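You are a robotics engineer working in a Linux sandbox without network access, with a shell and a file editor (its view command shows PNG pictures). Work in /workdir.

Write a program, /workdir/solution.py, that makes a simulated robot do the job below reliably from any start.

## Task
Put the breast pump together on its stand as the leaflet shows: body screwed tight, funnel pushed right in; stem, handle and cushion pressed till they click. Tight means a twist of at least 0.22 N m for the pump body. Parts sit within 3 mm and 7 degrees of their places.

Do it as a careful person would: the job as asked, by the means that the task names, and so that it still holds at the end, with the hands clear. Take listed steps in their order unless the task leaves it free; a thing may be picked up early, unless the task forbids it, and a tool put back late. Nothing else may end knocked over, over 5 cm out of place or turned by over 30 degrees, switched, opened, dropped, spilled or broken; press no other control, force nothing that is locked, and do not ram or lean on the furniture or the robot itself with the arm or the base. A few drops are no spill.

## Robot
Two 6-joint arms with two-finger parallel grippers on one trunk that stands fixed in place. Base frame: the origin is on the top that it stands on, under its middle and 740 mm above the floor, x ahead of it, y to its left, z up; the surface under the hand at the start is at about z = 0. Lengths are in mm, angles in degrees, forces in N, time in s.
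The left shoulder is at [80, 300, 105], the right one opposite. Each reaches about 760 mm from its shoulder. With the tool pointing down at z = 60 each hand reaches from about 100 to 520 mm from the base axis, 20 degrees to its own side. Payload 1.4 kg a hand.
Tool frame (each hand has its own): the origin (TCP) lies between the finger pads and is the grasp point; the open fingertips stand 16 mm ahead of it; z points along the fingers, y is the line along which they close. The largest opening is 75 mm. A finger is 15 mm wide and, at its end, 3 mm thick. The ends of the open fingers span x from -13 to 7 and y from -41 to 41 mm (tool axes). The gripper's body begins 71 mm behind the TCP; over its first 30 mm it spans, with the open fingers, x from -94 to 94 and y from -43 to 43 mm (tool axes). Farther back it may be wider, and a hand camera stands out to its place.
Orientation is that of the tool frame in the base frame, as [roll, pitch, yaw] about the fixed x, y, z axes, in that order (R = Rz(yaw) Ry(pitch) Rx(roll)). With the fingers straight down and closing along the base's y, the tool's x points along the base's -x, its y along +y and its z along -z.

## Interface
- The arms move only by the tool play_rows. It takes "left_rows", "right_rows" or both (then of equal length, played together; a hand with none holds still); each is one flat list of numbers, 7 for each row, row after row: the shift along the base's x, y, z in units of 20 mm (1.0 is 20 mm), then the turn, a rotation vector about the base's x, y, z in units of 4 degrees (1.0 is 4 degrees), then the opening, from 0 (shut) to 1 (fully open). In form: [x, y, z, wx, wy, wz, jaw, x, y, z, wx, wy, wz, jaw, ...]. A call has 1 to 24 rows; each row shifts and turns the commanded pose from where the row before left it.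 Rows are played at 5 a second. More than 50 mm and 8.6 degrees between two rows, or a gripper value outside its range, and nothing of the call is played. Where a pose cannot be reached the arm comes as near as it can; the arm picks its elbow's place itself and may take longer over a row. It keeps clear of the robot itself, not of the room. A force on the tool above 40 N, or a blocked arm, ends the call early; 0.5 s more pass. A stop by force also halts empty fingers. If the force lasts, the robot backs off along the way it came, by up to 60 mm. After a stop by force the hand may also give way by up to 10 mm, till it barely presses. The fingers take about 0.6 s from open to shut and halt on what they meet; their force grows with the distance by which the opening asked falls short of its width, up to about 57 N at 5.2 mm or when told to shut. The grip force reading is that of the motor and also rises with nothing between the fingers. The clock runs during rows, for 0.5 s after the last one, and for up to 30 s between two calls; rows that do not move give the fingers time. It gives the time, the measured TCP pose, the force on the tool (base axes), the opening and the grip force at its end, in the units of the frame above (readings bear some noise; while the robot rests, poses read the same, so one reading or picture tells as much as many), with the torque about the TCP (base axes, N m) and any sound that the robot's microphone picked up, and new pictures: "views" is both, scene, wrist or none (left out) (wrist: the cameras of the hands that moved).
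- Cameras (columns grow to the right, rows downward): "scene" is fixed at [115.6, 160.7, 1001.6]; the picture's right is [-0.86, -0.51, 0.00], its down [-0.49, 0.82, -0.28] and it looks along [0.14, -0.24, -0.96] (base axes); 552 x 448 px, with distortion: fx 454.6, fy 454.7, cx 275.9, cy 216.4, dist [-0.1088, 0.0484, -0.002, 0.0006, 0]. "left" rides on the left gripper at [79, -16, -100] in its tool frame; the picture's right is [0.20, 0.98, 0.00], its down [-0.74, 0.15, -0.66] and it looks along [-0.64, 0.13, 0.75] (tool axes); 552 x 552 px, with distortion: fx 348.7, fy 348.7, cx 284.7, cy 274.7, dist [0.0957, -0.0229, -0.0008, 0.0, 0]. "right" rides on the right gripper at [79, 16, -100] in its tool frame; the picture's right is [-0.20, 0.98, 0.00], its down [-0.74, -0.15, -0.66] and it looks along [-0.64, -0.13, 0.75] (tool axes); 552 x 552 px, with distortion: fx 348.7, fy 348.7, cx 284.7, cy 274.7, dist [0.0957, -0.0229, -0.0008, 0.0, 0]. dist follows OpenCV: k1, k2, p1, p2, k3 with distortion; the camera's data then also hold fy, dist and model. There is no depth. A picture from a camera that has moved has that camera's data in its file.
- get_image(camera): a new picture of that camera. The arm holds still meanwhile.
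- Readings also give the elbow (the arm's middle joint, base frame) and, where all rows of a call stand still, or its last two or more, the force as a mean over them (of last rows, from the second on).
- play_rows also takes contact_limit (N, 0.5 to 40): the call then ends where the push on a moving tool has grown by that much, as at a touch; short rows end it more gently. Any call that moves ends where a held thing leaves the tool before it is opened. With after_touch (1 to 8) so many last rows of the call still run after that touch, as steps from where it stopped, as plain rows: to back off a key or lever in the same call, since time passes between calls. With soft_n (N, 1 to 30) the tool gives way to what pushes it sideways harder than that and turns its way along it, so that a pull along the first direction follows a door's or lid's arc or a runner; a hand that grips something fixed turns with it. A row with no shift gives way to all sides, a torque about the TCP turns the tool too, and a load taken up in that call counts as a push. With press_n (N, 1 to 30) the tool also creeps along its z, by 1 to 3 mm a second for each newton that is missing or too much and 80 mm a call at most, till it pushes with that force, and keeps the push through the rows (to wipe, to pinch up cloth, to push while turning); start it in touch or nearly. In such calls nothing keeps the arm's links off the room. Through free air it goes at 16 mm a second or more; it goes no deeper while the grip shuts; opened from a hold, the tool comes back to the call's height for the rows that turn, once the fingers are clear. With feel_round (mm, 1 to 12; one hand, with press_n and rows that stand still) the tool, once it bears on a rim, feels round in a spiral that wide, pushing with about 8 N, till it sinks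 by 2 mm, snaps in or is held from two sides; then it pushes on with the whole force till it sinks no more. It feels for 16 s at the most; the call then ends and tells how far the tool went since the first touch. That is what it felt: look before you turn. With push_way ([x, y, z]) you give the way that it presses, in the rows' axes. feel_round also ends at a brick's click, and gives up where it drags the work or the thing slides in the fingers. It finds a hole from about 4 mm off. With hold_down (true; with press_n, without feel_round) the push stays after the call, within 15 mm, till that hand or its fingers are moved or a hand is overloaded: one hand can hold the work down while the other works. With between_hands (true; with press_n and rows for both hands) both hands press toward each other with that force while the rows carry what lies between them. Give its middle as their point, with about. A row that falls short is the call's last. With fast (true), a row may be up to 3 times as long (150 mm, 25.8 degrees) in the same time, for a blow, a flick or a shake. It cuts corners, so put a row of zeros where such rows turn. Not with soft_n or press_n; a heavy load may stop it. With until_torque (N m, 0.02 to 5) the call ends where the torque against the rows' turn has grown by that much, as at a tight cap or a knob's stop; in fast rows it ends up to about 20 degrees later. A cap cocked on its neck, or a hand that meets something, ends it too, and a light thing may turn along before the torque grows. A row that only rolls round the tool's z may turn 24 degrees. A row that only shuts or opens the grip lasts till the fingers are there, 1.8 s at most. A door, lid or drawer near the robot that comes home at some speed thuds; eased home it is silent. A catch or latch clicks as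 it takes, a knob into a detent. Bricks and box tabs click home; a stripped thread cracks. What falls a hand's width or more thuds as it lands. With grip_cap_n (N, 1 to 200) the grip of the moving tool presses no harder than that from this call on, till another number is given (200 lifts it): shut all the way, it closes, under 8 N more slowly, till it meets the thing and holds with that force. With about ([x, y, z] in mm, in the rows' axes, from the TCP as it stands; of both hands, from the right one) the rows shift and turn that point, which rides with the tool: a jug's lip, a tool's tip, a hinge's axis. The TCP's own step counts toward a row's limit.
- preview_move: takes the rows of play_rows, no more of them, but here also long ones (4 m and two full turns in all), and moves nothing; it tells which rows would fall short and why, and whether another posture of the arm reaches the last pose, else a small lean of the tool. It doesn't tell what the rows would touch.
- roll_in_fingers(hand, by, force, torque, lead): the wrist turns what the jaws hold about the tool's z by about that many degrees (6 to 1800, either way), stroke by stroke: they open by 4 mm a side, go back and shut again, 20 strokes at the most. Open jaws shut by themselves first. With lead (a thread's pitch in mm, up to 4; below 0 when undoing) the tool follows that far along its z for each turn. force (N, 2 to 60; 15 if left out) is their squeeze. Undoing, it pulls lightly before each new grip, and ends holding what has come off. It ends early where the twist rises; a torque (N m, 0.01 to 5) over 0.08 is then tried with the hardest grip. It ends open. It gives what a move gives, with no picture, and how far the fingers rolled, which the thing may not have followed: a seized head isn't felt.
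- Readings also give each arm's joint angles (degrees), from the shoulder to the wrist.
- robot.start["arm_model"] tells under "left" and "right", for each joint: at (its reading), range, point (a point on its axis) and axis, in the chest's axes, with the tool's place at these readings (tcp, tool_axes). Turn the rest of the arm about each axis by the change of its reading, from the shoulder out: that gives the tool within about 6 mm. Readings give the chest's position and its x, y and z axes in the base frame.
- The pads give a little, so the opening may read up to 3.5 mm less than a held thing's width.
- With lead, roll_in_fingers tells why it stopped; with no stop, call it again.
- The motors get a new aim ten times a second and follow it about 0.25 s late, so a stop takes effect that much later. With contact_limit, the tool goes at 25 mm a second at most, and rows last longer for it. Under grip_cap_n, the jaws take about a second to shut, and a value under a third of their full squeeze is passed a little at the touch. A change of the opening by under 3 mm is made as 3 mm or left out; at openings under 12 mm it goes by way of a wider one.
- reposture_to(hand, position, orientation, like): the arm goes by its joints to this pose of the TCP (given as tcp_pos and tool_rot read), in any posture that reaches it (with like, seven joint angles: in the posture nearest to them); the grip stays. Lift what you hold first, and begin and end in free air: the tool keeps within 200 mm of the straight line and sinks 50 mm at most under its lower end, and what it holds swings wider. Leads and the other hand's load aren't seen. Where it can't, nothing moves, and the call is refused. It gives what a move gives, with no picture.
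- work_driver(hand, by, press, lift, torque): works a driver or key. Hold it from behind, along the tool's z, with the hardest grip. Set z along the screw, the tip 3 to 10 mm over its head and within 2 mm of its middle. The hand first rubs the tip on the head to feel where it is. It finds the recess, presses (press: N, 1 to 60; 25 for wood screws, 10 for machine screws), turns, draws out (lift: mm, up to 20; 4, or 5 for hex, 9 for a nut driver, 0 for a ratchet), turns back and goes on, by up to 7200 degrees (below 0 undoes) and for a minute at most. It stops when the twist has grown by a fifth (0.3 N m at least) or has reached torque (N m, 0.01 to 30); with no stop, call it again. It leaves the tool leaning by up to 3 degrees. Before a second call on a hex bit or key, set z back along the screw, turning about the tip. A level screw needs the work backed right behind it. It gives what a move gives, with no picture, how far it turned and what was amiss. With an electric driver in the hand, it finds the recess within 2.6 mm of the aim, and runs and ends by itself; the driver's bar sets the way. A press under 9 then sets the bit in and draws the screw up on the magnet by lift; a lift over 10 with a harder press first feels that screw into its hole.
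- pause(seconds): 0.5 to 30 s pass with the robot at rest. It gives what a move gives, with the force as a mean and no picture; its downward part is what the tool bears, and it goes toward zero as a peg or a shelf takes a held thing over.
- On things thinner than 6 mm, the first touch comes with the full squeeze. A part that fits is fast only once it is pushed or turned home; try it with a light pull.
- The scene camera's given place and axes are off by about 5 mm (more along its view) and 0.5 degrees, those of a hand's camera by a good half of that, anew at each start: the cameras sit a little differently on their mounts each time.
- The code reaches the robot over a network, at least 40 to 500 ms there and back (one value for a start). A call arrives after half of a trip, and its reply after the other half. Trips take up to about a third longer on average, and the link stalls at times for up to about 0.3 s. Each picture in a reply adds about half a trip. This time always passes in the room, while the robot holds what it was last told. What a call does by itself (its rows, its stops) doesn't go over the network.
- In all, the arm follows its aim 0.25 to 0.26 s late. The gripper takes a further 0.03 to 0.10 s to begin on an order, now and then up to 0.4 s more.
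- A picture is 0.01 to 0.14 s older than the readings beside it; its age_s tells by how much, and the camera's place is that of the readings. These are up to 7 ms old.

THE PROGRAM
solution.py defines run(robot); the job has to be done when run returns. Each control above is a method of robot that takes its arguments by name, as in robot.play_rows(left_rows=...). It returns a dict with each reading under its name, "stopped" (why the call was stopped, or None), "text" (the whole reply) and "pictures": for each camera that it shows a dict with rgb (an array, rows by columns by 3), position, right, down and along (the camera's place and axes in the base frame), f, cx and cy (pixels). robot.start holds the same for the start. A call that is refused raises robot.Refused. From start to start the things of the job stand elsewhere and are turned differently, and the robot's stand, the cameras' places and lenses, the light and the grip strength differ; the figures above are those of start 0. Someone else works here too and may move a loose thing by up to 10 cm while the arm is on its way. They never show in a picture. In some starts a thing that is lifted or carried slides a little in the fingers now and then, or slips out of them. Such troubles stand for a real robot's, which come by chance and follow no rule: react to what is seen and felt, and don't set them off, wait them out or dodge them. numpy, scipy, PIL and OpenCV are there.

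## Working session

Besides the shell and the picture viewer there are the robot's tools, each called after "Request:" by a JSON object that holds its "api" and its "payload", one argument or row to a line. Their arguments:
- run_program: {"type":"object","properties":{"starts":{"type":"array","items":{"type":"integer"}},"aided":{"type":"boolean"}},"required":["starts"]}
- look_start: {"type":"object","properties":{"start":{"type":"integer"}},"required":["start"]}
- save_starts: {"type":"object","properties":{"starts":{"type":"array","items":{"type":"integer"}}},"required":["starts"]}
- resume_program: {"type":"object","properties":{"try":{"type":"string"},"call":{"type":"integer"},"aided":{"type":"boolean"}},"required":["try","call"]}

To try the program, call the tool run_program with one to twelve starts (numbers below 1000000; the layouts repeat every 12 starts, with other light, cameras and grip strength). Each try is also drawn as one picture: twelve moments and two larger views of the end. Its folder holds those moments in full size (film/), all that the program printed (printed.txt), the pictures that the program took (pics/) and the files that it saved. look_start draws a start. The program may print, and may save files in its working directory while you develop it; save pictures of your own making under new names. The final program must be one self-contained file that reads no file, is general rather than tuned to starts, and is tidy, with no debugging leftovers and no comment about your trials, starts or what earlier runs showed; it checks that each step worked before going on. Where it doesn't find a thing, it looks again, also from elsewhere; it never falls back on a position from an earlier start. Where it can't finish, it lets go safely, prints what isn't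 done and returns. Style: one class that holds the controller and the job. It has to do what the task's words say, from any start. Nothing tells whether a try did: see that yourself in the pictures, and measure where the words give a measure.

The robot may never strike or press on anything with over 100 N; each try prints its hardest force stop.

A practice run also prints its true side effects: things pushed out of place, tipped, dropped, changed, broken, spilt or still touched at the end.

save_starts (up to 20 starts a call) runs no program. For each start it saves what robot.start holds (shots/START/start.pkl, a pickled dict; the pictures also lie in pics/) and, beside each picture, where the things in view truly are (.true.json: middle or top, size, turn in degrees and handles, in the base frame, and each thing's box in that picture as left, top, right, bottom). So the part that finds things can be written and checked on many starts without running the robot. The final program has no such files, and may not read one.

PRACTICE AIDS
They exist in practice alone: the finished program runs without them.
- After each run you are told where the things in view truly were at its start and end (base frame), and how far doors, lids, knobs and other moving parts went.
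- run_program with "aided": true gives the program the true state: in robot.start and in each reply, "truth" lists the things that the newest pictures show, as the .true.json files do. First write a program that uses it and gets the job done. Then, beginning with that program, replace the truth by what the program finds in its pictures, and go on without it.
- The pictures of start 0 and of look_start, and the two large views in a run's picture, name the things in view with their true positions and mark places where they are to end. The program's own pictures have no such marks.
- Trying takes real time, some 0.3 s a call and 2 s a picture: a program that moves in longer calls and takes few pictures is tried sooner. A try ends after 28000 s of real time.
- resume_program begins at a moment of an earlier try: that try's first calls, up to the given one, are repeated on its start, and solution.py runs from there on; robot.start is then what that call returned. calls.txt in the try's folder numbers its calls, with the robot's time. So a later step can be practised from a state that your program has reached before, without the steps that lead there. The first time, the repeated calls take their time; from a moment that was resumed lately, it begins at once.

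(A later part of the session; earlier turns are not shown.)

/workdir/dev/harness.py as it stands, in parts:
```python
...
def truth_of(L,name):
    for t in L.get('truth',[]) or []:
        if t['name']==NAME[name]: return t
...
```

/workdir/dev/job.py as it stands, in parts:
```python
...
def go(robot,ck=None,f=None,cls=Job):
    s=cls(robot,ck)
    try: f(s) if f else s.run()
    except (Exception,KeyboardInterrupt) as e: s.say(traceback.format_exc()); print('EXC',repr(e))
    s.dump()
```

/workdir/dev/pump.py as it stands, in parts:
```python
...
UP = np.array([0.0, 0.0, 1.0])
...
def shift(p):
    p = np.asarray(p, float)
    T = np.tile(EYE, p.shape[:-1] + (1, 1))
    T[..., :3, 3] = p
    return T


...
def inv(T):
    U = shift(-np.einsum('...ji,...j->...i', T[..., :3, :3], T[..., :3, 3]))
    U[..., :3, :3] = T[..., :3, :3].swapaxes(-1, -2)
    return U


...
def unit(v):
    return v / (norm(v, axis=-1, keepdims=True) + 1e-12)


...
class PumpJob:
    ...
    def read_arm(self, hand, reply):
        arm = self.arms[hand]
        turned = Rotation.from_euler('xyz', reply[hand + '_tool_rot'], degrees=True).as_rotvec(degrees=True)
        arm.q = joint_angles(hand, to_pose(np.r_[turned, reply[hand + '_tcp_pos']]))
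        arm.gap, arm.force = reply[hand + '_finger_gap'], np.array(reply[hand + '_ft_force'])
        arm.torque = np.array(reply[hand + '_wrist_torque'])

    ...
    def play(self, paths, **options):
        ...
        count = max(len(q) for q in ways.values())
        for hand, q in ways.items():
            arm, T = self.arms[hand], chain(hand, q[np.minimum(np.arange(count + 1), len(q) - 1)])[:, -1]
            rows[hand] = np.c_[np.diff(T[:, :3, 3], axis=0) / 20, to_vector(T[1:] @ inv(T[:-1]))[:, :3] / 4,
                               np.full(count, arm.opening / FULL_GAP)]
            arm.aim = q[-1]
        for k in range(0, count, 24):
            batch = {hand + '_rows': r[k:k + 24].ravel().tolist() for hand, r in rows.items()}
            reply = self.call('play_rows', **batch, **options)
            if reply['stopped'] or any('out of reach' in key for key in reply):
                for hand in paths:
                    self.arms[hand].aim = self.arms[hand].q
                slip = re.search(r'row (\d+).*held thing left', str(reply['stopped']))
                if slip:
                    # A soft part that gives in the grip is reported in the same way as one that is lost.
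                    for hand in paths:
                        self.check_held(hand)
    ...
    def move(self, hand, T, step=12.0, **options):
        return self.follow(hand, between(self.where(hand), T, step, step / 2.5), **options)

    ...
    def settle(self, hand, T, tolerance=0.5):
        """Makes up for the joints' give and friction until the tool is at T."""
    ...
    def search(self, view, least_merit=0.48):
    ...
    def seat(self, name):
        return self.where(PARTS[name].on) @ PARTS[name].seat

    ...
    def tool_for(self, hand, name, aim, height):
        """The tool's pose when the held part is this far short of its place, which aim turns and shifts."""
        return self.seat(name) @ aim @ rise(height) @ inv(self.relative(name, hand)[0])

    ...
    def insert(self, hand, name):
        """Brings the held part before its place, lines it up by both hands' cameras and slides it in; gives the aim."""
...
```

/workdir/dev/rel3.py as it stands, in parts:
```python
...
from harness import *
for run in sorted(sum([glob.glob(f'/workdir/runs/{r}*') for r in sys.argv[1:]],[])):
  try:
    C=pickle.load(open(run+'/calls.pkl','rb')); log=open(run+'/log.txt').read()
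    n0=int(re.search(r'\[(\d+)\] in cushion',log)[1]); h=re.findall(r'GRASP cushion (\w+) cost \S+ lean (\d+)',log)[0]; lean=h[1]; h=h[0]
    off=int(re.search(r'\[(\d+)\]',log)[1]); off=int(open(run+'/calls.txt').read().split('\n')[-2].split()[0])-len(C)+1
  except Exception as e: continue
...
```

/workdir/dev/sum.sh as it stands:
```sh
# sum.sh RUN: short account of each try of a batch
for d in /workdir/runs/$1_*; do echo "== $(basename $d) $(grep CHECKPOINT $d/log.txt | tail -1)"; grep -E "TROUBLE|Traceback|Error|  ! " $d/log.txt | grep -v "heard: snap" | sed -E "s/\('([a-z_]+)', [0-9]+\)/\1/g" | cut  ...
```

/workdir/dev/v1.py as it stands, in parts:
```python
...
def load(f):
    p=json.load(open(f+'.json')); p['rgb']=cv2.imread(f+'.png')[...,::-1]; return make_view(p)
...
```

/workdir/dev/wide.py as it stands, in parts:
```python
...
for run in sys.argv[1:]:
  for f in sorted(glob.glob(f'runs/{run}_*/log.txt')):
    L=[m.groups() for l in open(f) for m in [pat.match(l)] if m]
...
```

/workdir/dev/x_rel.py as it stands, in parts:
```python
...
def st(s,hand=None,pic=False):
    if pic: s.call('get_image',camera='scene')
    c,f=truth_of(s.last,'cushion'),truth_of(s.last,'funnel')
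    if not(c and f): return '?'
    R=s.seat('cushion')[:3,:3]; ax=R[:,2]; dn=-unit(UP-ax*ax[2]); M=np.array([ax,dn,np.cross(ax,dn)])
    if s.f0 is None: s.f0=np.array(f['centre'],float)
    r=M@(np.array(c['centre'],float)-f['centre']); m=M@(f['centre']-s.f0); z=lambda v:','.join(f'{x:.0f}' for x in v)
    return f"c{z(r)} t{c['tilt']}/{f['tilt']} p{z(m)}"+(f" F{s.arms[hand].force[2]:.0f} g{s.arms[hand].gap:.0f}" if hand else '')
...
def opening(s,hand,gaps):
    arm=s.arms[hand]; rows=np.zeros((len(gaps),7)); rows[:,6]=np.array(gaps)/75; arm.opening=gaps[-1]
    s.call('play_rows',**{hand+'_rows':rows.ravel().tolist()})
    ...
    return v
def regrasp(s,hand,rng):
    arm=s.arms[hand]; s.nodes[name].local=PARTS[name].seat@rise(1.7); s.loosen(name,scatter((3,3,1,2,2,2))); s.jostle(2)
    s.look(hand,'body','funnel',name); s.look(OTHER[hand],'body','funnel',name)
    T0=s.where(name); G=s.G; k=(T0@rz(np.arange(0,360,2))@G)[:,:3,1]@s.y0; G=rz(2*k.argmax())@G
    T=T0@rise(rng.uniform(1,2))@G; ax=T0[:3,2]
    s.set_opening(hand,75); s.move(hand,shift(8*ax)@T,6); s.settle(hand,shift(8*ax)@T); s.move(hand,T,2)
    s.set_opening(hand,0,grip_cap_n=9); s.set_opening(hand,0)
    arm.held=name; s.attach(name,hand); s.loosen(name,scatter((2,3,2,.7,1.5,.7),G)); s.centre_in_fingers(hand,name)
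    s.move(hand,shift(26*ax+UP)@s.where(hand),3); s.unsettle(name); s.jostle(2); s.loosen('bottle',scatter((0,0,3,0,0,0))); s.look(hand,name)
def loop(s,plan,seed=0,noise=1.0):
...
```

```bash
cd /workdir && python3 dev/rel3.py 04 05 06 2>&1 | cut -c1-120 | head -70; grep -n "FINGER\b" src/a_geometry.py src/b_shapes.py | head; grep -n -A6 "^FINGER" src/*.py | cut -c1-200
```

```text
/044_start47 r n 9 Fz 0.2 drop 3.1 dt 1.9 pump moved 0 tilt 56>57>56 c56
/045_start56 r n 7 Fz -0.1 drop 3.4 dt 1.6 pump moved 0 tilt 58>57>58 c56
/045_start57 r n 8 Fz 0.5 drop 3.8 dt 2.1 pump moved 1 tilt 56>56>56 c55
/045_start58 r n 11 Fz -0.3 drop 4.1 dt 1.5 pump moved 3 tilt 45>45>45 c44
/045_start60 r n 9 Fz -0.4 drop 3.3 dt 1.7 pump moved 0 tilt 56>56>56 c54
/045_start62 r n 10 Fz -0.2 drop 3.2 dt 1.6 pump moved 0 tilt 57>56>57 c55
/045_start63 r n 9 Fz 0.4 drop 3.9 dt 1.8 pump moved 1 tilt 57>57>58 c58
/045_start65 r n 11 Fz 0.1 drop 2.0 dt 1.6 pump moved 1 tilt 58>57>57 c57
/045_start66 l n 8 Fz 0.5 drop 4.1 dt 1.7 pump moved 1 tilt 55>56>56 c55
/052_start69 r n 16 Fz 3.5 drop -0.4 dt 2.1 pump moved 0 tilt 56>55>57 c57
/052_start70 r n 14 Fz 0.3 drop 0.5 dt 1.6 pump moved 1 tilt 56>56>58 c58
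/052_start71 r n 14 Fz 0.2 drop -0.9 dt 1.7 pump moved 1 tilt 58>55>58 c58
/052_start72 r n 18 Fz 1.4 drop -0.1 dt 1.7 pump moved 2 tilt 57>55>58 c58
/052_start74 r n 16 Fz 1.6 drop 0.3 dt 1.6 pump moved 1 tilt 56>55>57 c57
/052_start75 r n 15 Fz 2.2 drop -0.2 dt 1.6 pump moved 1 tilt 57>55>58 c58
/052_start76 r n 15 Fz 0.2 drop -0.1 dt 1.7 pump moved 1 tilt 57>56>58 c47
/052_start77 r n 14 Fz 2.8 drop 0.6 dt 1.8 pump moved 0 tilt 55>55>58 c58
/052_start78 l n 13 Fz 3.8 drop 0.7 dt 1.8 pump moved 1 tilt 57>55>58 c58
/058_start80 r n 9 Fz 3.6 drop 6.0 dt 1.8 pump moved 4 tilt 57>57>58 c58
/058_start81 r n 9 Fz 5.4 drop 4.6 dt 1.8 pump moved 3 tilt 56>56>55 c55
/058_start82 r n 9 Fz 3.3 drop -0.6 dt 2.4 pump moved 3 tilt 56>56>57 c57
/058_start83 r n 8 Fz 2.1 drop -0.6 dt 2.0 pump moved 3 tilt 55>56>58 c58
/058_start84 r n 7 Fz 3.2 drop -1.0 dt 2.1 pump moved 4 tilt 57>57>57 c57
/058_start85 r n 9 Fz 6.7 drop 7.3 dt 1.6 pump moved 3 tilt 57>57>58 c58
/058_start86 r n 9 Fz 6.5 drop 8.3 dt 1.7 pump moved 2 tilt 57>57>57 c57
/058_start87 r n 6 Fz 2.6 drop 2.8 dt 1.8 pump moved 3 tilt 57>57>57 c57
/058_start88 r n 9 Fz 4.7 drop -2.4 dt 2.1 pump moved 3 tilt 56>57>57 c57
/058_start89 r n 9 Fz 6.9 drop 9.1 dt 1.7 pump moved 4 tilt 57>57>57 c57
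/058_start90 l n 6 Fz 3.5 drop -3.2 dt 2.0 pump moved 3 tilt 55>57>58 c57
/058_start91 r n 9 Fz 5.3 drop 7.5 dt 1.6 pump moved 4 tilt 56>56>58 c58
061_start100 r n 9 Fz 5.2 drop 5.7 dt 1.9 pump moved 4 tilt 56>56>58 c57
061_start101 r n 9 Fz 7.2 drop 6.3 dt 1.6 pump moved 4 tilt 57>57>58 c58
061_start102 l n 9 Fz 6.2 drop 5.4 dt 1.6 pump moved 5 tilt 55>56>58 c51
061_start103 r n 9 Fz 5.2 drop 7.9 dt 1.6 pump moved 5 tilt 57>56>57 c57
061_start105 r n 8 Fz 5.0 drop 5.1 dt 1.7 pump moved 4 tilt 56>56>57 c57
/061_start92 r n 8 Fz 1.2 drop 4.8 dt 1.6 pump moved 3 tilt 56>57>58 c57
/061_start94 r n 9 Fz 2.8 drop -1.1 dt 2.0 pump moved 5 tilt 56>56>58 c58
/061_start95 r n 9 Fz 6.2 drop -0.9 dt 2.4 pump moved 4 tilt 56>56>58 c58
/061_start96 r n 9 Fz 3.3 drop -0.6 dt 2.2 pump moved 4 tilt 57>56>58 c58
/061_start97 r n 8 Fz 4.6 drop 6.4 dt 1.9 pump moved 4 tilt 57>57>58 c58
/061_start98 r n 9 Fz 4.2 drop 6.1 dt 1.7 pump moved 4 tilt 57>56>58 c58
/061_start99 r n 7 Fz 5.3 drop 2.4 dt 1.8 pump moved 2 tilt 58>57>58 c58
/066_start13 r n 8 Fz 5.3 drop 0.5 dt 6.3 pump moved 3 tilt 57>56>58 c58
/066_start16 r n 9 Fz 3.2 drop 1.1 dt 1.8 pump moved 3 tilt 56>57>57 c56
/066_start22 r n 9 Fz 2.7 drop -1.1 dt 2.3 pump moved 5 tilt 56>56>58 c51
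src/a_geometry.py:202:FINGER = np.array([(-50, 6.25, -60, 21.1), (-11.3, 6.3, -30, 6.5), (6.5, 6.1, -14.5, 4.22), (15.5, 6.4, -4.1, 2.76)])
src/a_geometry.py:212:        front, back, thick = (np.interp(z, FINGER[:, 0], FINGER[:, k]) for k in (1, 2, 3))
src/b_shapes.py:87:                for z, front, back, thick in FINGER]
src/a_geometry.py:202:FINGER = np.array([(-50, 6.25, -60, 21.1), (-11.3, 6.3, -30, 6.5), (6.5, 6.1, -14.5, 4.22), (15.5, 6.4, -4.1, 2.76)])
src/a_geometry.py-203-
src/a_geometry.py-204-
src/a_geometry.py-205-def pad_flare(z):
src/a_geometry.py-206-    return 0.042 * (16 - z) - 0.15
src/a_geometry.py-207-
src/a_geometry.py-208-
--
src/a_geometry.py:220:FINGER_BALLS = finger_balls()
src/a_geometry.py-221-PALM_BALLS = np.array([(x, y, -82, 22) for x in (-70, -42, -14) for y in (-26, 0, 26)] + [(-44, 0, -115, 36)]
src/a_geometry.py-222-                      + [(-85, y, -70, 10.5) for y in np.linspace(-36, 36, 7)])
src/a_geometry.py-223-CAMERA_BALLS = np.array([(83, 17, -105, 21), (60, 12, -113, 12), (38, 8, -116, 12), (14, 4, -118, 13)], float)
src/a_geometry.py-224-LINK_BALLS = {1: [(0, 0, z, 45) for z in np.linspace(0, 264, 6)],
src/a_geometry.py-225-              2: [(10, 0, 35, 48)] + [(x, 0, 60, 38) for x in np.linspace(50, 245, 6)],
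src/a_geometry.py-226-              3: [(37, 0, 0, 38), (74, 0, 45, 38)],
```

```bash
cd /workdir && for r in 039 045 052; do sh dev/sum.sh $r 2>/dev/null | cut -c1-200 | grep -i -E "start|cushion" | head -30; done; for r in 046 047 048 049 050 051 053 054 055 056 057; do echo "== $r $(ls -d runs/${r}_* | xargs -n1 basename)"; tail -3 runs/${r}_*/printed.txt | cut -c1-200; done
```

```text
== 039_start44 [35] CHECKPOINT bottle in place cpu 8
== 039_start45 [307] CHECKPOINT diaphragm in place cpu 35
== 039_start46 [517] CHECKPOINT pump upright cpu 60
== 039_start47 [449] CHECKPOINT funnel in place cpu 54
[468] TROUBLE the cushion has slipped out of the fingers [mount, pick, move, follow, play, lose]
[540] TROUBLE the cushion is nowhere to be seen [glance, survey]
[609] TROUBLE the cushion is nowhere to be seen [glance, survey]
[677] TROUBLE the cushion is nowhere to be seen [glance, survey]
== 039_start48 [537] CHECKPOINT pump upright cpu 72
== 039_start49 [468] CHECKPOINT pump upright cpu 54
== 039_start50 [484] CHECKPOINT pump upright cpu 56
== 039_start51 [545] CHECKPOINT pump upright cpu 59
== 039_start52 [619] CHECKPOINT pump upright cpu 123
== 039_start53 [80] CHECKPOINT valve in place cpu 17
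== 039_start54 [526] CHECKPOINT pump upright cpu 57
== 039_start55 [502] CHECKPOINT pump upright cpu 53
== 045_start56 [479] CHECKPOINT straighten cpu 63
== 045_start57 [504] CHECKPOINT straighten cpu 64
[432] TROUBLE the cushion has got away [mount, put_in, pick, feel_for, check_held, lose]
== 045_start58 [636] CHECKPOINT straighten cpu 88
[482] TROUBLE the cushion has got away [mount, put_in, pick, feel_for, check_held, lose]
[497] TROUBLE the cushion has got away [mount, put_in, pick, feel_for, check_held, lose]
[501] TROUBLE the cushion is not where it was [mount, put_in, pick, examine, miss]
[579] TROUBLE the cushion is not home [mount]
== 045_start59 [435] CHECKPOINT mount funnel cpu 59
[451] TROUBLE the cushion has got away [mount, put_in, pick, feel_for, check_held, lose]
[455] TROUBLE the cushion is not where it was [mount, put_in, pick, examine, miss]
[471] TROUBLE the cushion has got away [mount, put_in, pick, feel_for, check_held, lose]
[486] TROUBLE the cushion has got away [mount, put_in, pick, feel_for, check_held, lose]
[490] TROUBLE the cushion is not where it was [mount, put_in, pick, examine, miss]
== 045_start60 [494] CHECKPOINT straighten cpu 65
== 045_start61 [29] CHECKPOINT mount bottle cpu 10
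== 045_start62 [515] CHECKPOINT straighten cpu 62
[419] TROUBLE the cushion has got away [mount, put_in, pick, feel_for, check_held, lose]
[433] TROUBLE the cushion has got away [mount, put_in, pick, feel_for, check_held, lose]
[447] TROUBLE the cushion has got away [mount, put_in, pick, feel_for, check_held, lose]
== 045_start63 [534] CHECKPOINT straighten cpu 68
[463] TROUBLE the cushion has got away [mount, put_in, pick, feel_for, check_held, lose]
== 045_start64 [323] CHECKPOINT mount stem cpu 42
== 045_start65 [498] CHECKPOINT straighten cpu 68
== 045_start66 [528] CHECKPOINT straighten cpu 66
== 045_start67 [351] CHECKPOINT mount stem cpu 52
== 052_start68 [328] CHECKPOINT mount stem cpu 42
== 052_start69 [513] CHECKPOINT straighten cpu 58
== 052_start70 [521] CHECKPOINT straighten cpu 57
== 052_start71 [523] CHECKPOINT straighten cpu 61
== 052_start72 [520] CHECKPOINT straighten cpu 62
== 052_start73 [120] CHECKPOINT mount body cpu 22
== 052_start74 [497] CHECKPOINT straighten cpu 68
== 052_start75 [534] CHECKPOINT straighten cpu 70
== 052_start76 [538] CHECKPOINT straighten cpu 63
[457] TROUBLE the cushion has got away [mount, put_in, let_go, lose]
== 052_start77 [424] CHECKPOINT mount funnel cpu 57
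[498] TROUBLE the cushion is not home [mount]
[544] TROUBLE the cushion is not home [mount]
[589] TROUBLE the cushion is not home [mount]
[632] TROUBLE the cushion is not home [mount]
[671] TROUBLE the cushion is not home [mount]
== 052_start78 [511] CHECKPOINT straighten cpu 62
== 052_start79 [43] CHECKPOINT mount bottle cpu 15
== 046 046_start62
trouble: the cushion has got away
trouble: the cushion has got away
EXC Trouble('the cushion has got away')
== 047 047_start62
EXC KeyError('right_finger_force')
== 048 048_start62
== 049 049_start62
trouble: the cushion is not where it was
trouble: the right arm was stopped on its way
== 050 050_start61
trouble: there is no way to grip the valve
trouble: there is no way to grip the valve
EXC Trouble('there is no way to grip the valve')
== 051 051_start61
trouble: the valve is not where it was
== 053 053_start77
== 054 054_start77
== 055 055_start77
== 056 056_start77
trouble: the cushion has got away
EXC Trouble('the cushion has got away')
== 057 057_start77
```

```bash
cd /workdir && for r in 053 054 055 056 057; do echo "== $r"; cat runs/${r}_*/solution.py | cut -c1-220 | head -24; grep -v "^\[" runs/${r}_*/printed.txt | cut -c1-220 | head -12; done 2>&1 | head -150
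```

```text
== 053
import sys; sys.path.insert(0,'/workdir/dev')
from job import *
def rel(s,tag,cam='left'):
    s.call('get_image',camera=cam)
    c,f=truth_of(s.last,'cushion'),truth_of(s.last,'funnel')
    if not(c and f): s.say('REL',tag,'unlisted'); return
    ax=s.where('funnel')[:3,2]; d=np.array(c['centre'],float)-f['centre']; hand=s.hnd
    G=inv(s.where('funnel'))@s.where(hand)
    s.say('REL',tag,f'along {d@ax-29:.1f} across {norm(d-(d@ax)*ax):.1f} tilt',c['tilt'],f['tilt'],'size',c['size'],'gap',s.arms[hand].gap,'tip z',round(apply(G,(0,0,15.5))[2],1),'F',s.arms[hand].force,s.heard)
class E(Job):
    def press_home(s,hand,name,push,ahead):
        s.hnd=hand; rel(s,'before',hand); super().press_home(hand,name,push,ahead); rel(s,'pressed',hand); s.ck('pressed')
    def let_go(s,hand,onto,way_out):
        way=-unit(way_out); T=s.where(hand)
        for gap in (47,50,53,56,59,62):
            s.arms[hand].opening=gap
            s.play({hand:[s.bearing(hand,T,way,4)]*3}); s.play({hand:[s.bearing(hand,T,way,4)]*2}); rel(s,f'open{gap}',hand)
        super().let_go(hand,onto,way_out); rel(s,'free',hand)
def f(s): s.put_in('cushion')
def run(robot): go(robot, ck='/workdir/runs/052_start77/ck424.pkl', f=f, cls=E)
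== 054
import sys; sys.path.insert(0,'/workdir/dev')
from x1 import *
def f(s):
    hand='right'; T=s.where(hand); way=-s.seat('cushion')[:3,2]; s.heard=''
    holder,held_at=s.holder,s.where(s.holder)
    for force in (8,12,16,19,22,24,26,28,30):
        paths={hand:[s.bearing(hand,T,way,force)]*2}
        q=s.solve(holder,shift(0.3*force*brace(way))@held_at)
        paths[holder]=[q+s.arms[holder].trim+joint_give(holder,q,force*brace(way))]*2
        ok=s.play(paths); rel(s,f'F{force}')
        if s.heard or not ok: break
    s.ease_off({hand:T,holder:held_at}); s.let_go(hand,'funnel',-30*way); rel(s,'free')
def run(robot): go(robot, ck='/workdir/runs/053_start77/ck468.pkl', f=f)
== 055
import sys; sys.path.insert(0,'/workdir/dev')
from x1 import *
def f(s):
    hand='right'; T=s.where(hand); way=-s.seat('cushion')[:3,2]; s.heard=''
    holder,held_at=s.holder,s.where(s.holder)
    T=T@shift((0,-3.8,-1)); s.move(hand,T,1); s.settle(hand,T); rel(s,'centred')
    for force in (4,8,12,16,19,22,24,26,28,30):
        paths={hand:[s.bearing(hand,T,way,force)]*2}
        q=s.solve(holder,shift(0.3*force*brace(way))@held_at)
        paths[holder]=[q+s.arms[holder].trim+joint_give(holder,q,force*brace(way))]*2
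        ok=s.play(paths); rel(s,f'F{force}')
        if s.heard or not ok: break
    s.ease_off({hand:T,holder:held_at}); s.let_go(hand,'funnel',-30*way); rel(s,'free')
def run(robot): go(robot, ck='/workdir/runs/053_start77/ck468.pkl', f=f)
== 056
import sys; sys.path.insert(0,'/workdir/dev')
from x1 import *
class E(Job):
    def play(s,paths,**o):
        r=super().play(paths,**o); f=caller()
        if f.f_code.co_name=='press': rel(s,f"F{f.f_locals['force']}")
        return r
def f(s):
    hand='right'; T=s.where(hand); way=-s.seat('cushion')[:3,2]; s.heard=''
    s.let_go(hand,'funnel',-30*way); rel(s,'free'); s.poke('cushion'); rel(s,'poked')
def run(robot): go(robot, ck='/workdir/runs/053_start77/ck468.pkl', f=f, cls=E)
trouble: the cushion has got away
EXC Trouble('the cushion has got away')
== 057
import sys; sys.path.insert(0,'/workdir/dev')
from x1 import *
PARTS['cushion'].push=0; PARTS['cushion'].short=6
def f(s): s.mount('cushion'); s.withdraw()
def run(robot): go(robot, ck='/workdir/runs/052_start77/ck424.pkl', f=f, cls=E)
```

```bash
cd /workdir && cat runs/078_start213/solution.py && python3 - <<'E'
import re
p='dev/x_rel.py'; t=open(p).read()
a=t.index("            c,f=truth_of(s.last,'cushion'),truth_of(s.last,'funnel')\n            if abs")
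b=t.index("            regrasp(s,hand,rng)")
t=t[:a]+t[b:]
t+='''
def moves(*heights):
    def v(s,hand,aim,o):
        for h in heights: s.move(hand,s.tool_for(hand,name,aim,h),2)
        o.append(st(s,hand))
    return v
'''
open(p,'w').write(t)
E
cat > solution.py <<'X'
import sys; sys.path.insert(0,'/workdir/dev')
from x_rel import *
def f(s): loop(s,[('m0',moves(0)),('m0-2',moves(0,-2)),('v0',v0)]*4,seed=1)
def run(robot): go(robot, ck='/workdir/runs/077_start213/ck447.pkl', f=f)
X
```

```text
import sys; sys.path.insert(0,'/workdir/dev')
from x_rel import *
A=('55:0',variant(55,[0])); B=('55:-2,1',variant(55,[-2,1]))
def run(robot): go(robot, ck='/workdir/runs/077_start213/ck447.pkl', f=lambda s: loop(s,[A,B,A,B,A,B]))
```

Request:
{"api": "resume_program", "payload": {
  "try": "077_start213",
  "call": 447,
  "aided": true
}}

```text
start 213: the program ran to its end; ended at 959 s after 238 calls; force stops 0; side effects: none; picture: runs/079_start213/film.png
truly, at the start (base frame, mm): pump stand middle [313.0, -48.0, 12.0], turned 99.0 degrees; milk collecting bottle middle [351.0, 212.0, 52.0], turned -93.0 degrees; duckbill valve middle [239.0, 199.0, 23.0], turned -120.0 degrees; pump funnel middle [313.0, -217.0, 39.0], turned -91.0 degrees; pump body middle [346.0, 318.0, 51.0], turned -93.0 degrees; pull stem middle [235.0, -273.0, 21.0], turned -91.0 degrees; pump handle middle [375.0, -290.0, 56.0], turned -91.0 degrees; funnel cushion middle [299.0, -319.0, 19.0], turned -91.0 degrees; grey drying tray middle [299.0, 275.0, 16.0], turned -93.0 degrees; blue drying tray middle [307.0, -269.0, 53.0], turned -91.0 degrees; folded blue t-shirt middle [544.0, 394.0, 30.0], turned 91.0 degrees; folded grey t-shirt middle [548.0, 401.0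, 10.0], turned 89.0 degrees; yellow whale t-shirt middle [554.0, -397.0, 33.0], its own corners (two of the hem, then the upper outer ends) [[642.0, -362.0, 13.0], [560.0, -357.0, 2.0], [477.0, -329.0, 4.0], [589.0, -489.0, 1.0]], the middle of its top edge [473.0, -435.0, 6.0], 21% lying open; breast pump leaflet middle [579.0, -39.0, 133.0], turned -93.0 degrees
truly, at the end (base frame, mm): milk collecting bottle middle [315.0, -45.0, 53.0], turned 163.0 degrees; pump funnel middle [276.0, -81.0, 164.0], turned -84.0 degrees; pump body middle [307.0, -52.0, 136.0], turned 42.0 degrees; pull stem middle [314.0, -45.0, 202.0], turned -70.0 degrees; pump handle middle [331.0, -31.0, 145.0], turned 42.0 degrees; funnel cushion middle [151.0, -2.0, 19.0], turned 19.0 degrees; blue drying tray middle [311.0, -269.0, 53.0], turned -91.0 degrees; grey drying tray middle [299.0, 275.0, 16.0], turned -93.0 degrees; breast pump leaflet middle [579.0, -39.0, 133.0], turned -93.0 degrees
m0 n476 tips 22.5 d[0. 0. 0.] | c36,2,1 t55/57 p0,0,0 F2 g41 | c32,1,1 t55/57 p-0,-0,1 F0 g41 | => c30,1,0 t58/58 p0,0,1
m0-2 n510 tips 24.4 d[ 0.9  0.4 -0.5] | c39,2,-0 t55/57 p0,0,0 F1 g41 | c32,2,-0 t54/56 p-3,-4,-0 F2 g41 | => c32,3,-1 t53/58 p1,1,-2
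v0 n548 tips 22.4 d[0.4 0.3 0. ] | c37,1,0 t56/58 p0,0,0 F2 g42 | c31,-0,-0 t57/57 p-2,-2,-1 F7 g42 | => c31,1,-1 t58/58 p0,0,-2
m0 n584 tips 22.0 d[-0.7 -0.2 -0.5] | c38,-0,-0 t54/58 p0,0,0 F1 g41 | c31,0,-0 t55/56 p-1,-0,-1 F1 g41 | => c31,1,-2 t58/58 p0,0,-1
m0-2 n614 tips 22.9 d[ 0.  -0.3 -0.8] | c38,1,1 t54/58 p0,0,0 F1 g40 | c31,1,0 t57/57 p-2,-4,-0 F4 g40 | => c31,1,-3 t58/58 p0,0,-5
v0 n647 tips 21.9 d[ 0.  -0.3  1.3] | c38,-1,-1 t56/58 p0,0,0 F0 g40 | c32,0,0 t55/56 p-1,-0,-1 F0 g40 | => c30,1,-1 t58/58 p1,0,-1
trouble: the cushion has got away
m0 n681 tips 22.9 d[-2.7 -1.9 -0.2] | c38,2,-1 t56/58 p0,0,0 F2 g40 | c31,-1,-6 t56/58 p0,0,0 F-0 g40 | => c-46,143,-143 t47/58 p0,0,0
EXC Trouble('the cushion has got away')
```

```bash
cd /workdir && cat > dev/rel4.py <<'E'
# rel4.py: the cushion relative to the funnel before and after its release
import pickle,numpy as np,sys,glob,re
sys.path.insert(0,'/workdir/dev')
from harness import *
from scipy.spatial.transform import Rotation as Ro
for run in sorted(sum([glob.glob(f'/workdir/runs/{r}*') for r in sys.argv[1:]],[])):
  try:
    C=pickle.load(open(run+'/calls.pkl','rb')); log=open(run+'/log.txt').read()
    n0=int(re.search(r'\[(\d+)\] in cushion',log)[1]); h=re.findall(r'GRASP cushion (\w+) cost \S+ lean (\d+)',log)[0]; lean=h[1]; h=h[0]
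    off=int(open(run+'/calls.txt').read().split('\n')[-2].split()[0])-len(C)+1
  except Exception as e: continue
  k=next((n for n in range(n0-off,len(C)) if C[n][0]=='play_rows' and h+'_rows' in C[n][1] and C[n][1][h+'_rows'][-1]>0.5),None)
  if k is None or C[k-1][0]!='play_rows': continue
  R0=C[n0-off][2]; f0,b0=truth_of(R0,'funnel'),truth_of(R0,'body')
  if not(f0 and b0): continue
  yaw=np.radians(b0['yaw']+180); t=np.radians(57); ax=np.array([np.cos(yaw)*np.sin(t),np.sin(yaw)*np.sin(t),np.cos(t)])
  dn=-unit(UP-ax*ax[2]); M=np.array([ax,dn,np.cross(ax,dn)])
  def st(r):
    c,f=truth_of(r,'cushion'),truth_of(r,'funnel')
    if not(c and f): return '?'
    z=lambda v:','.join(f'{x:.0f}' for x in v)
    return f"c{z(M@np.subtract(c['centre'],f['centre']))} t{c['tilt']}/{f['tilt']} p{z(M@np.subtract(f['centre'],f0['centre']))}"
  T=Ro.from_euler('xyz',C[k-1][2][h+'_tool_rot'],degrees=True).as_matrix()
  print(run[-8:],h[0],'y-dn %.1f'%abs(T[:,1]@dn),st(R0),'|',st(C[n0-off+1][2]),'|',st(C[k-1][2]),'F',np.round(M@C[k-1][2][h+'_ft_force']).astype(int),'=>',st(C[k][2]),'dt %.1f'%(C[k][2]['time']-C[k-1][2]['time']))
E
python3 dev/rel4.py 039 045 058 061 066 077 2>&1 | cut -c1-170
```

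```text
_start56 r y-dn 0.2 c39,1,-0 t56/58 p0,0,0 | c38,1,-1 t56/58 p0,0,0 | c38,1,-1 t56/57 p0,0,0 F [0 0 1] => c33,1,-1 t56/58 p0,0,0 dt 1.6
_start57 r y-dn 0.2 c39,-2,0 t57/56 p0,0,0 | c39,-2,0 t57/56 p0,0,0 | c39,-2,-1 t57/56 p0,0,1 F [0 0 1] => c33,-0,-0 t55/56 p1,-1,0 dt 2.1
_start58 r y-dn 0.2 c38,-9,3 t44/45 p0,0,0 | c38,-10,3 t44/45 p0,0,0 | c39,-8,0 t44/45 p-1,-2,3 F [1 1 0] => c33,-6,0 t44/45 p-1,-2,3 dt 1.5
_start60 r y-dn 0.6 c39,0,1 t54/56 p0,0,0 | c39,0,1 t54/56 p0,0,0 | c38,1,1 t54/56 p0,0,0 F [-1  0  0] => c33,1,-0 t54/56 p0,0,0 dt 1.7
_start62 r y-dn 0.3 c39,0,0 t55/57 p0,0,0 | c39,0,0 t55/57 p0,0,0 | c38,1,0 t55/56 p0,0,0 F [1 1 0] => c32,1,1 t55/57 p0,0,0 dt 1.6
_start63 r y-dn 0.6 c39,1,1 t58/57 p0,0,0 | c39,1,1 t58/57 p0,0,0 | c39,0,1 t58/57 p1,1,0 F [1 1 0] => c31,0,0 t58/58 p1,1,0 dt 1.8
_start65 r y-dn 0.5 c39,-2,-3 t57/58 p0,0,0 | c39,-1,-3 t57/58 p0,0,0 | c37,-1,-4 t57/57 p1,-1,0 F [1 0 0] => c32,-2,-5 t57/57 p1,-1,0 dt 1.6
_start66 l y-dn 1.0 c38,-0,-1 t55/55 p0,0,0 | c38,-0,-1 t55/55 p0,0,0 | c39,0,-2 t55/56 p-1,-0,0 F [ 2  0 -1] => c31,-0,-0 t55/56 p0,0,0 dt 1.7
_start80 r y-dn 0.2 c36,1,-0 t55/57 p0,0,0 | c30,1,-1 t58/58 p-0,-1,-1 | c31,1,-1 t57/57 p-2,-4,0 F [ 3 -3 -2] => c31,1,-1 t58/58 p-0,-0,-1 dt 1.8
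_start81 r y-dn 0.3 c37,-1,2 t55/56 p0,0,0 | c31,-0,0 t55/56 p0,0,1 | c30,0,-0 t56/56 p-1,-3,1 F [ 5 -1  1] => c31,-2,-2 t55/55 p-1,-3,-3 dt 1.8
_start82 r y-dn 0.0 c37,1,-0 t54/56 p0,0,0 | c31,-0,-1 t56/56 p-1,-2,0 | c30,-1,0 t56/56 p-1,-3,1 F [5 1 1] => c31,-0,1 t57/57 p1,1,-0 dt 2.4
_start83 r y-dn 0.1 c38,-0,2 t55/55 p0,0,0 | c31,-0,0 t56/56 p1,-1,-1 | c30,0,-1 t56/56 p-1,-3,0 F [ 7  3 -2] => c31,1,-1 t58/58 p0,0,-1 dt 2.0
_start84 r y-dn 0.3 c37,-1,0 t55/57 p0,0,0 | c32,-1,1 t55/56 p0,0,0 | c30,1,0 t57/57 p-1,-3,-1 F [ 4 -1 -1] => c31,0,-1 t57/57 p-0,-0,-1 dt 2.1
_start85 r y-dn 0.2 c37,-0,0 t56/57 p0,0,0 | c32,-0,0 t56/57 p0,0,0 | c30,1,0 t57/57 p-1,-3,0 F [ 6 -4 -2] => c31,1,-1 t58/58 p1,1,-3 dt 1.6
_start86 r y-dn 0.2 c37,-1,1 t55/57 p0,0,0 | c31,0,-1 t56/56 p0,0,0 | c31,-0,-0 t57/57 p-1,-2,-0 F [ 6 -6  0] => c31,1,0 t57/57 p0,0,0 dt 1.7
_start87 r y-dn 0.6 c37,1,-0 t53/57 p0,0,0 | c31,-0,-1 t56/56 p-0,-1,-0 | c31,1,-0 t57/57 p-2,-2,-2 F [ 4 -2 -1] => c31,-0,-1 t57/57 p0,0,-2 dt 1.8
_start88 r y-dn 0.0 c38,1,0 t54/56 p0,0,0 | c32,-0,-1 t55/56 p0,0,0 | c30,0,-0 t57/57 p-1,-3,0 F [ 3 -3 -1] => c31,-0,-0 t57/57 p1,0,0 dt 2.1
_start89 r y-dn 0.4 c37,1,-0 t56/57 p0,0,0 | c32,0,-1 t56/57 p0,0,-1 | c31,1,-0 t57/57 p-1,-3,-1 F [ 7 -3 -2] => c30,-1,-1 t57/57 p0,0,-1 dt 1.7
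_start90 l y-dn 0.7 c35,-1,2 t56/55 p0,0,0 | c31,-0,-1 t56/56 p-0,-1,0 | c30,0,0 t57/57 p-1,-3,0 F [ 2 -3  1] => c32,0,-2 t57/58 p1,0,3 dt 2.0
_start91 r y-dn 0.0 c37,0,1 t56/56 p0,0,0 | c31,-0,-0 t56/57 p-0,-0,1 | c31,-0,-0 t56/56 p-2,-4,1 F [ 4 -4  0] => c31,1,-0 t58/58 p1,0,-2 dt 1.6
start100 r y-dn 0.1 c36,1,-1 t54/56 p0,0,0 | c32,-1,-1 t55/56 p-1,-0,-0 | c31,-0,-1 t56/56 p-2,-4,0 F [ 3 -3  0] => c31,-0,-1 t57/58 p0,0,-1 dt 1.9
start101 r y-dn 0.4 c36,1,-1 t55/57 p0,0,0 | c32,0,-1 t55/56 p-1,-0,-1 | c30,1,-1 t57/57 p-1,-3,-1 F [ 7 -5  0] => c31,1,0 t58/58 p0,0,-2 dt 1.6
start102 l y-dn 1.0 c36,-2,1 t55/55 p0,0,0 | c30,-1,1 t56/56 p1,-1,-0 | c31,-0,0 t56/56 p-3,-4,-0 F [ 7 -3 -2] => c33,5,-0 t51/58 p1,1,1 dt 1.6
start103 r y-dn 0.0 c36,-1,-3 t56/57 p0,0,0 | c31,-0,1 t57/57 p-1,-2,-1 | c30,1,1 t56/56 p-2,-4,-1 F [ 4 -5  2] => c31,-0,-0 t57/57 p-1,-1,-3 dt 1.6
start105 r y-dn 0.2 c38,-1,-0 t54/56 p0,0,0 | c32,-1,-1 t54/56 p0,0,0 | c31,-0,0 t56/56 p-2,-4,-0 F [ 5 -2  0] => c31,0,1 t57/57 p0,0,0 dt 1.7
_start92 r y-dn 0.2 c37,0,-1 t53/56 p0,0,0 | c31,-1,-0 t54/55 p-1,-0,-1 | c30,1,-1 t57/57 p-1,-3,1 F [ 2  1 -2] => c31,1,2 t57/58 p1,0,4 dt 1.6
_start94 r y-dn 0.2 c37,-1,-2 t56/56 p0,0,0 | c31,-0,-1 t56/56 p0,-1,-1 | c31,0,-1 t56/56 p-2,-4,-1 F [ 0 -5  1] => c31,1,-1 t58/58 p0,0,-1 dt 2.0
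_start95 r y-dn 0.2 c39,0,-1 t55/56 p0,0,0 | c33,0,-1 t55/57 p0,0,0 | c31,-0,-1 t56/56 p-2,-3,-0 F [ 3 -5  1] => c30,1,-1 t58/58 p1,1,-1 dt 2.4
_start96 r y-dn 0.3 c36,2,-0 t51/57 p0,0,0 | c31,-0,-1 t56/56 p-1,-2,0 | c30,1,-1 t56/56 p-1,-3,-1 F [ 4  0 -3] => c31,1,-2 t58/58 p1,1,-2 dt 2.2
_start97 r y-dn 0.2 c36,-1,0 t56/57 p0,0,0 | c31,1,-0 t57/57 p-1,-2,-1 | c32,0,-1 t57/57 p-2,-3,-0 F [ 5 -1  1] => c30,0,-1 t58/58 p0,0,0 dt 1.9
_start98 r y-dn 0.2 c37,-1,-0 t55/57 p0,0,0 | c31,-1,-0 t55/55 p0,0,0 | c31,1,0 t56/56 p-2,-4,-0 F [ 5 -3 -1] => c32,0,-0 t58/58 p0,0,0 dt 1.7
_start99 r y-dn 0.6 c38,-0,-1 t54/58 p0,0,0 | c32,-0,-1 t54/56 p0,0,-1 | c30,1,-1 t57/57 p-1,-2,-0 F [ 4 -3  0] => c31,1,0 t58/58 p0,0,-1 dt 1.8
_start13 r y-dn 0.3 c36,2,-0 t53/57 p0,0,0 | c31,-0,-0 t56/56 p-1,-1,-1 | c31,0,-1 t56/56 p-3,-2,-1 F [ 5 -5  0] => c32,1,-0 t58/58 p-1,2,-2 dt 6.3
_start16 r y-dn 0.0 c38,1,-1 t53/56 p0,0,0 | c32,1,0 t53/56 p0,0,0 | c31,0,-0 t57/57 p-2,-2,1 F [ 2 -3  0] => c31,-0,-3 t56/57 p-0,-1,-4 dt 1.8
_start22 r y-dn 0.0 c37,1,-2 t55/56 p0,0,0 | c31,1,-1 t56/55 p-0,-1,-1 | c31,2,-1 t56/56 p-2,-4,1 F [ 2 -2  0] => c34,5,-1 t51/58 p1,1,-2 dt 2.3
start204 r y-dn 0.6 c37,-1,-1 t57/58 p0,0,0 | c31,0,-1 t57/56 p-0,-1,-0 | c31,-0,0 t57/57 p-1,-2,-0 F [ 7 -5  0] => c30,1,0 t58/58 p0,0,-1 dt 2.0
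start205 r y-dn 0.2 c36,-2,0 t54/57 p0,0,0 | c31,-0,0 t55/55 p-1,-2,-0 | c31,1,-1 t57/57 p-2,-4,-0 F [ 6 -1 -1] => c31,1,-1 t58/58 p0,0,0 dt 1.6
start206 r y-dn 0.2 c37,-1,0 t55/57 p0,0,0 | c31,-1,0 t55/55 p0,0,0 | c30,1,0 t56/56 p-1,-3,-1 F [ 6 -4 -1] => c30,1,0 t58/58 p1,0,-1 dt 1.6
start207 r y-dn 0.2 c36,1,0 t53/57 p0,0,0 | c31,1,-1 t57/57 p-0,-1,-0 | c32,0,-1 t57/57 p-1,-2,0 F [ 0  0 -2] => c31,1,-3 t58/58 p1,0,-3 dt 1.9
start208 r y-dn 0.1 c36,1,-2 t56/57 p0,0,0 | c32,1,-2 t57/56 p-2,-3,-1 | c31,1,-2 t57/57 p-3,-5,-1 F [ 4 -2 -1] => c34,6,-0 t50/58 p0,0,-1 dt 2.1
start209 r y-dn 0.4 c38,-0,-0 t56/57 p0,0,0 | c31,-0,-0 t56/57 p0,0,-1 | c31,-0,-0 t57/57 p-1,-2,-0 F [ 5 -4  0] => c31,-0,1 t57/57 p1,0,1 dt 1.8
start210 l y-dn 1.0 c36,-2,-0 t57/57 p0,0,0 | c31,-0,1 t57/57 p-1,-2,-0 | c31,-0,1 t57/57 p-2,-2,-1 F [ 8 -3  0] => c31,1,1 t58/58 p0,0,0 dt 1.6
start211 r y-dn 0.0 c35,-1,0 t55/56 p0,0,0 | c31,-0,0 t55/55 p-1,-2,1 | c31,-0,0 t56/56 p-3,-4,0 F [ 4 -1  0] => c31,0,-2 t58/58 p1,1,-3 dt 1.6
start212 r y-dn 0.1 c37,1,0 t54/57 p0,0,0 | c32,0,0 t55/56 p-0,-0,1 | c31,1,0 t57/57 p-2,-4,-0 F [ 4 -1 -1] => c32,1,-0 t58/58 p-1,-0,-1 dt 1.7
start213 r y-dn 0.3 c36,0,4 t55/57 p0,0,0 | c31,1,3 t55/56 p-0,-0,1 | c31,2,2 t57/57 p-3,-4,-1 F [3 1 0] => c-15,161,3 t166/58 p1,0,-4 dt 1.6
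start214 r y-dn 0.1 c37,0,0 t55/56 p0,0,0 | c32,-1,0 t55/55 p-1,-1,-0 | c30,0,-0 t56/56 p-1,-3,-1 F [ 3 -1  0] => c31,-0,-1 t57/57 p1,0,-2 dt 1.7
start215 r y-dn 0.1 c36,1,2 t56/58 p0,0,0 | c31,1,0 t56/56 p0,-1,1 | c31,0,-1 t56/56 p-3,-4,0 F [ 3 -3  1] => c32,0,-2 t57/57 p0,0,-3 dt 1.8
```

```bash
cd /workdir && ls -d dev/src* ; python3 - <<'E'
import pickle,numpy as np,re,sys
sys.path.insert(0,'dev')
from harness import *
np.set_printoptions(precision=2,suppress=True,linewidth=200)
for run in ('045_start56','045_start62','039_start48'):
    C=pickle.load(open(f'runs/{run}/calls.pkl','rb')); log=open(f'runs/{run}/log.txt').read()
    h=re.findall(r'GRASP cushion (\w+)',log)[-1]
    ks=[n for n in range(len(C)) if C[n][0]=='play_rows' and C[n][1].get('grip_cap_n')==9]
    k=next(n for n in range(ks[-1]+1,len(C)) if C[n][0]=='play_rows' and h+'_rows' in C[n][1] and C[n][1][h+'_rows'][-1]>0.5)
    print(run,k)
    for n in (k-2,k-1,k,k+1):
        if C[n][0]=='play_rows':
            for key,v in C[n][1].items():
                print(n,key,(np.array(v).reshape(-1,7)*[20,20,20,4,4,4,75])[:,[0,1,2,6]].round(1).tolist() if 'rows' in key else v)
        else: print(n,C[n][0])
E
grep -n -i "cushion" runs/057_start77/log.txt | cut -c1-220 | tail -14; grep -n REL runs/057_start77/log.txt | cut -c1-200 | head
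```

```text
dev/src_061
dev/src_066
dev/src_077
dev/src_old1
4:[432]     right cushion q0.80 s0.87 sur2 [-0.3  0.2  0.1 -0.8 -0.9  0.8] d146 r-1.3 e[-5.2 -0.4  0.8] t0
6:[436]     right cushion q0.66 s0.90 sur1 [ 3.7 -0.5  1.   0.9  2.6 -3.5] d142 r3.9 e[-4.2  0.5  1.7] t0
9:[438]     right cushion q0.60 s0.90 sur3 [-0.8  1.3  0.  -0.9 -0.7  1.2] d145 r-1.4 e[2.  1.2 0.1] t52
12:[440]     left  cushion q0.43 s0.86 sur3 [-1.2 -0.2 -0.  -0.3 -1.3  0.3] d216 r0.3 e[ 1.4 -0.2 -0.7] t52
13:[440]     left  cushion q0.48 s0.89 sur3 [-3.7 -2.3  0.3  1.  -3.4  0.4] d216 r1.6 e[ 1.4 -0.2 -0.7] t52
16:[445]     right cushion q0.60 s0.90 sur1 [-0.2  0.8  0.  -0.3 -0.2  0.4] d144 r-0.4 e[ 1.3 -0.2 -0.1] t53
19:[446]     left  cushion q0.40 s0.69 sur2 [-0.4 -0.1 -0.1 -0.1 -0.  -0.7] d215 r-0.2 e[ 1.4 -0.1 -0. ] t53
20:[446]     left  cushion q0.49 s0.74 sur1 [-1.9  1.6 -0.3 -0.5  0.3 -1.7] d215 r-0.6 e[ 1.4 -0.1 -0. ] t53
23:[449]     right cushion q0.60 s0.90 sur1 [-0.4  0.3  0.1 -0.1 -0.2  0.3] d143 r-0.2 e[ 1.3  0.1 -0.6] t53
26:[450]     left  cushion q0.70 s0.70 sur12 [-2.  -0.5  0.1  0.  -0.1 -1.1] d214 r-0.4 e[ 1.3  0.1 -0.5] t53
27:[450] in cushion 6 [0.5 5.9 0.5] F [-0.5 -1.6  1.8] gap 45.1
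32:[464]     right cushion q0.59 s0.94 sur4 [ 1.4  0.5 -0.  -0.3 -4.   4.9] d156 r-6.6 e[4.4 2.9 0.9] t58
49:[488]     right cushion q0.61 s0.96 sur2 [ 1.1  0.1  0.2 -0.2 -1.7  3. ] d163 r-3.6 e[ 2.1 -0.7 -0. ] t58
50:[488] PLACE cushion [True] [0.8 1.4 0.9] true [346.0, -110.0, 180.0] z[138.0, 222.0] t58 y-172 err [ 0.5 -2.3 -0. ] t56.8 y-45
28:[451] REL slid along 6.9 across(tool xy) [-0.3 -0.1] tilt 53 55 gap 45.1 tip z 77.3 F [-0.5 -1.6  1.8] 
29:[457] REL held along 0.9 across(tool xy) [0.6 0. ] tilt 56 56 gap 45.1 tip z 68.6 F [-3.8 -1.7  0.6] 
30:[460] REL free along 1.6 across(tool xy) [ 0.7 -0.7] tilt 57 58 gap 74.9 tip z 97.7 F [ 0.7  1.7 -2.1] 
39:[475] REL before press along 1.4 across(tool xy) [1.  0.8] tilt 57 57 gap 33.4 tip z 71.9 F [-0.4 -0.4  0. ] 
47:[482] REL after press along 0.5 across(tool xy) [-0.1 -0.5] tilt 56 56 gap 32.6 tip z 67.3 F [-3.2 -5.7  5.7] snapTraceback (most recent call last):
  File "<stdin>", line 9, in <module>
IndexError: list index out of range
```

```bash
cd /workdir && cat >> dev/x_rel.py <<'E'
def side(s,hand,aim,dy):
    y=(inv(s.seat(name)@aim)@s.tool_for(hand,name,aim,0))[:3,1]
    return aim@shift(dy*unit(y*(1,1,0)))
def slow(dy,heights=(0,-1.5),settle=False):
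    def v(s,hand,aim,o):
        aim=side(s,hand,aim,dy); arm=s.arms[hand]
        for h in heights: s.move(hand,s.tool_for(hand,name,aim,h),2)
        if settle: s.settle(hand,s.tool_for(hand,name,aim,-2.5))
        o.append(st(s,hand)); g=arm.gap
        gaps=np.arange(g+3.5,64,3.2); k=int(np.searchsorted(gaps,55))
        opening(s,hand,list(gaps[:k])); o.append(st(s,hand))
        opening(s,hand,list(gaps[k:])); o.append(st(s,hand))
    return v
E
cat > solution.py <<'X'
import sys; sys.path.insert(0,'/workdir/dev')
from x_rel import *
def f(s): loop(s,[('s0',slow(0)),('s+3',slow(3)),('s-3',slow(-3)),('S+3',slow(3,(0,),True)),('S-3',slow(-3,(0,),True)),('s+4',slow(4)),('s-4',slow(-4))],seed=2,noise=0.3)
def run(robot): go(robot, ck='/workdir/runs/077_start213/ck447.pkl', f=f)
X
```

```text
(no output)
```

Request:
{"api": "resume_program", "payload": {
  "try": "077_start213",
  "call": 447,
  "aided": true
}}

```text
start 213: the program ran to its end; ended at 1023 s after 281 calls; force stops 0; side effects: none; picture: runs/080_start213/film.png
truly, at the start (base frame, mm): pump stand middle [313.0, -48.0, 12.0], turned 99.0 degrees; milk collecting bottle middle [351.0, 212.0, 52.0], turned -93.0 degrees; duckbill valve middle [239.0, 199.0, 23.0], turned -120.0 degrees; pump funnel middle [313.0, -217.0, 39.0], turned -91.0 degrees; pump body middle [346.0, 318.0, 51.0], turned -93.0 degrees; pull stem middle [235.0, -273.0, 21.0], turned -91.0 degrees; pump handle middle [375.0, -290.0, 56.0], turned -91.0 degrees; funnel cushion middle [299.0, -319.0, 19.0], turned -91.0 degrees; grey drying tray middle [299.0, 275.0, 16.0], turned -93.0 degrees; blue drying tray middle [307.0, -269.0, 53.0], turned -91.0 degrees; folded blue t-shirt middle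 [544.0, 394.0, 30.0], turned 91.0 degrees; folded grey t-shirt middle [548.0, 401.0, 10.0], turned 89.0 degrees; yellow whale t-shirt middle [554.0, -397.0, 33.0], its own corners (two of the hem, then the upper outer ends) [[642.0, -362.0, 13.0], [560.0, -357.0, 2.0], [477.0, -329.0, 4.0], [589.0, -489.0, 1.0]], the middle of its top edge [473.0, -435.0, 6.0], 21% lying open; breast pump leaflet middle [579.0, -39.0, 133.0], turned -93.0 degrees
truly, at the end (base frame, mm): pump stand middle [315.0, -45.0, 12.0], turned 98.0 degrees; milk collecting bottle middle [315.0, -44.0, 53.0], turned 178.0 degrees; pump funnel middle [286.0, -88.0, 164.0], turned -69.0 degrees; pump body middle [309.0, -53.0, 136.0], turned 57.0 degrees; pull stem middle [315.0, -45.0, 201.0], turned -52.0 degrees; pump handle middle [327.0, -26.0, 145.0], turned 57.0 degrees; blue drying tray middle [309.0, -270.0, 53.0], turned -91.0 degrees; breast pump leaflet middle [579.0, -39.0, 133.0], turned -93.0 degrees; grey drying tray middle [299.0, 275.0, 16.0], turned -93.0 degrees; yellow whale t-shirt middle [554.0, -397.0, 33.0], its own corners (two of the hem, then the upper outer ends) [[642.0, -362.0, 13.0], [560.0, -357.0, 2.0], [477.0, -329.0, 4.0], [589.0, -489.0, 1.0]], the middle of its top edge [473.0, -435.0, 6.0], 21% lying open
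s0 n474 tips 23.6 d[ 0. -0. -0.] | c37,-1,0 t55/57 p0,0,0 F1 g42 | c31,0,-0 t55/56 p-1,-2,-0 F2 g42 | c31,2,0 t58/58 p-0,-0,-1 F-0 g52 | c31,0,-0 t58/58 p0,0,-1 F-0 g62 | => c31,0,-0 t57/57 p0,0,0
s+3 n508 tips 21.2 d[ 0.5  0.3 -0.1] | c36,2,-1 t54/57 p0,0,0 F-1 g40 | c30,1,-1 t56/56 p-2,-5,0 F4 g40 | c31,0,-1 t55/55 p-1,-3,-1 F1 g53 | c31,0,-1 t55/55 p-2,-4,-2 F-1 g62 | => c31,0,-1 t57/58 p0,0,-1
s-3 n542 tips 22.7 d[ 0.1 -0.2  0.3] | c38,-1,1 t55/58 p0,0,0 F-2 g41 | c31,-1,-0 t55/56 p-0,-0,1 F4 g41 | c31,1,0 t58/58 p0,0,0 F-0 g55 | c31,1,0 t58/58 p0,0,0 F0 g60 | => c31,1,0 t58/58 p0,0,0
S+3 n575 tips 22.0 d[-0.1 -0.2  0.1] | c38,1,1 t56/57 p0,0,0 F2 g39 | c31,0,-1 t56/56 p-2,-4,-3 F7 g39 | c31,1,-2 t57/58 p-0,-1,-2 F1 g52 | c31,2,-1 t58/58 p-0,-0,-1 F2 g62 | => c31,0,-2 t57/57 p-0,-0,-1
S-3 n618 tips 22.0 d[ 0.2 -0.2  0. ] | c38,-0,-1 t53/58 p0,0,0 F0 g43 | c31,1,1 t57/57 p-2,-3,1 F6 g43 | c31,0,1 t57/56 p-2,-3,3 F-0 g53 | c30,-0,0 t56/56 p-1,-3,3 F2 g62 | => c31,1,1 t58/58 p0,0,1
s+4 n660 tips 24.5 d[0.3 0.1 0.1] | c39,0,-1 t55/58 p0,0,0 F1 g43 | c31,-0,-5 t55/57 p0,0,0 F1 g43 | c30,0,-4 t58/58 p-0,-0,-1 F-0 g53 | c30,1,-3 t58/58 p-0,-0,-1 F0 g62 | => c30,2,-1 t58/58 p-0,-0,-1
s-4 n690 tips 21.6 d[-0.3  0.2  0.6] | c36,-1,1 t57/58 p0,0,0 F-1 g40 | c30,1,5 t57/57 p0,0,0 F1 g40 | c30,2,4 t58/58 p1,0,1 F-0 g51 | c30,1,2 t57/58 p0,0,1 F1 g62 | => c29,1,0 t58/58 p0,0,1
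poked c-180,56,10 t48/58 p0,0,0 thud
```

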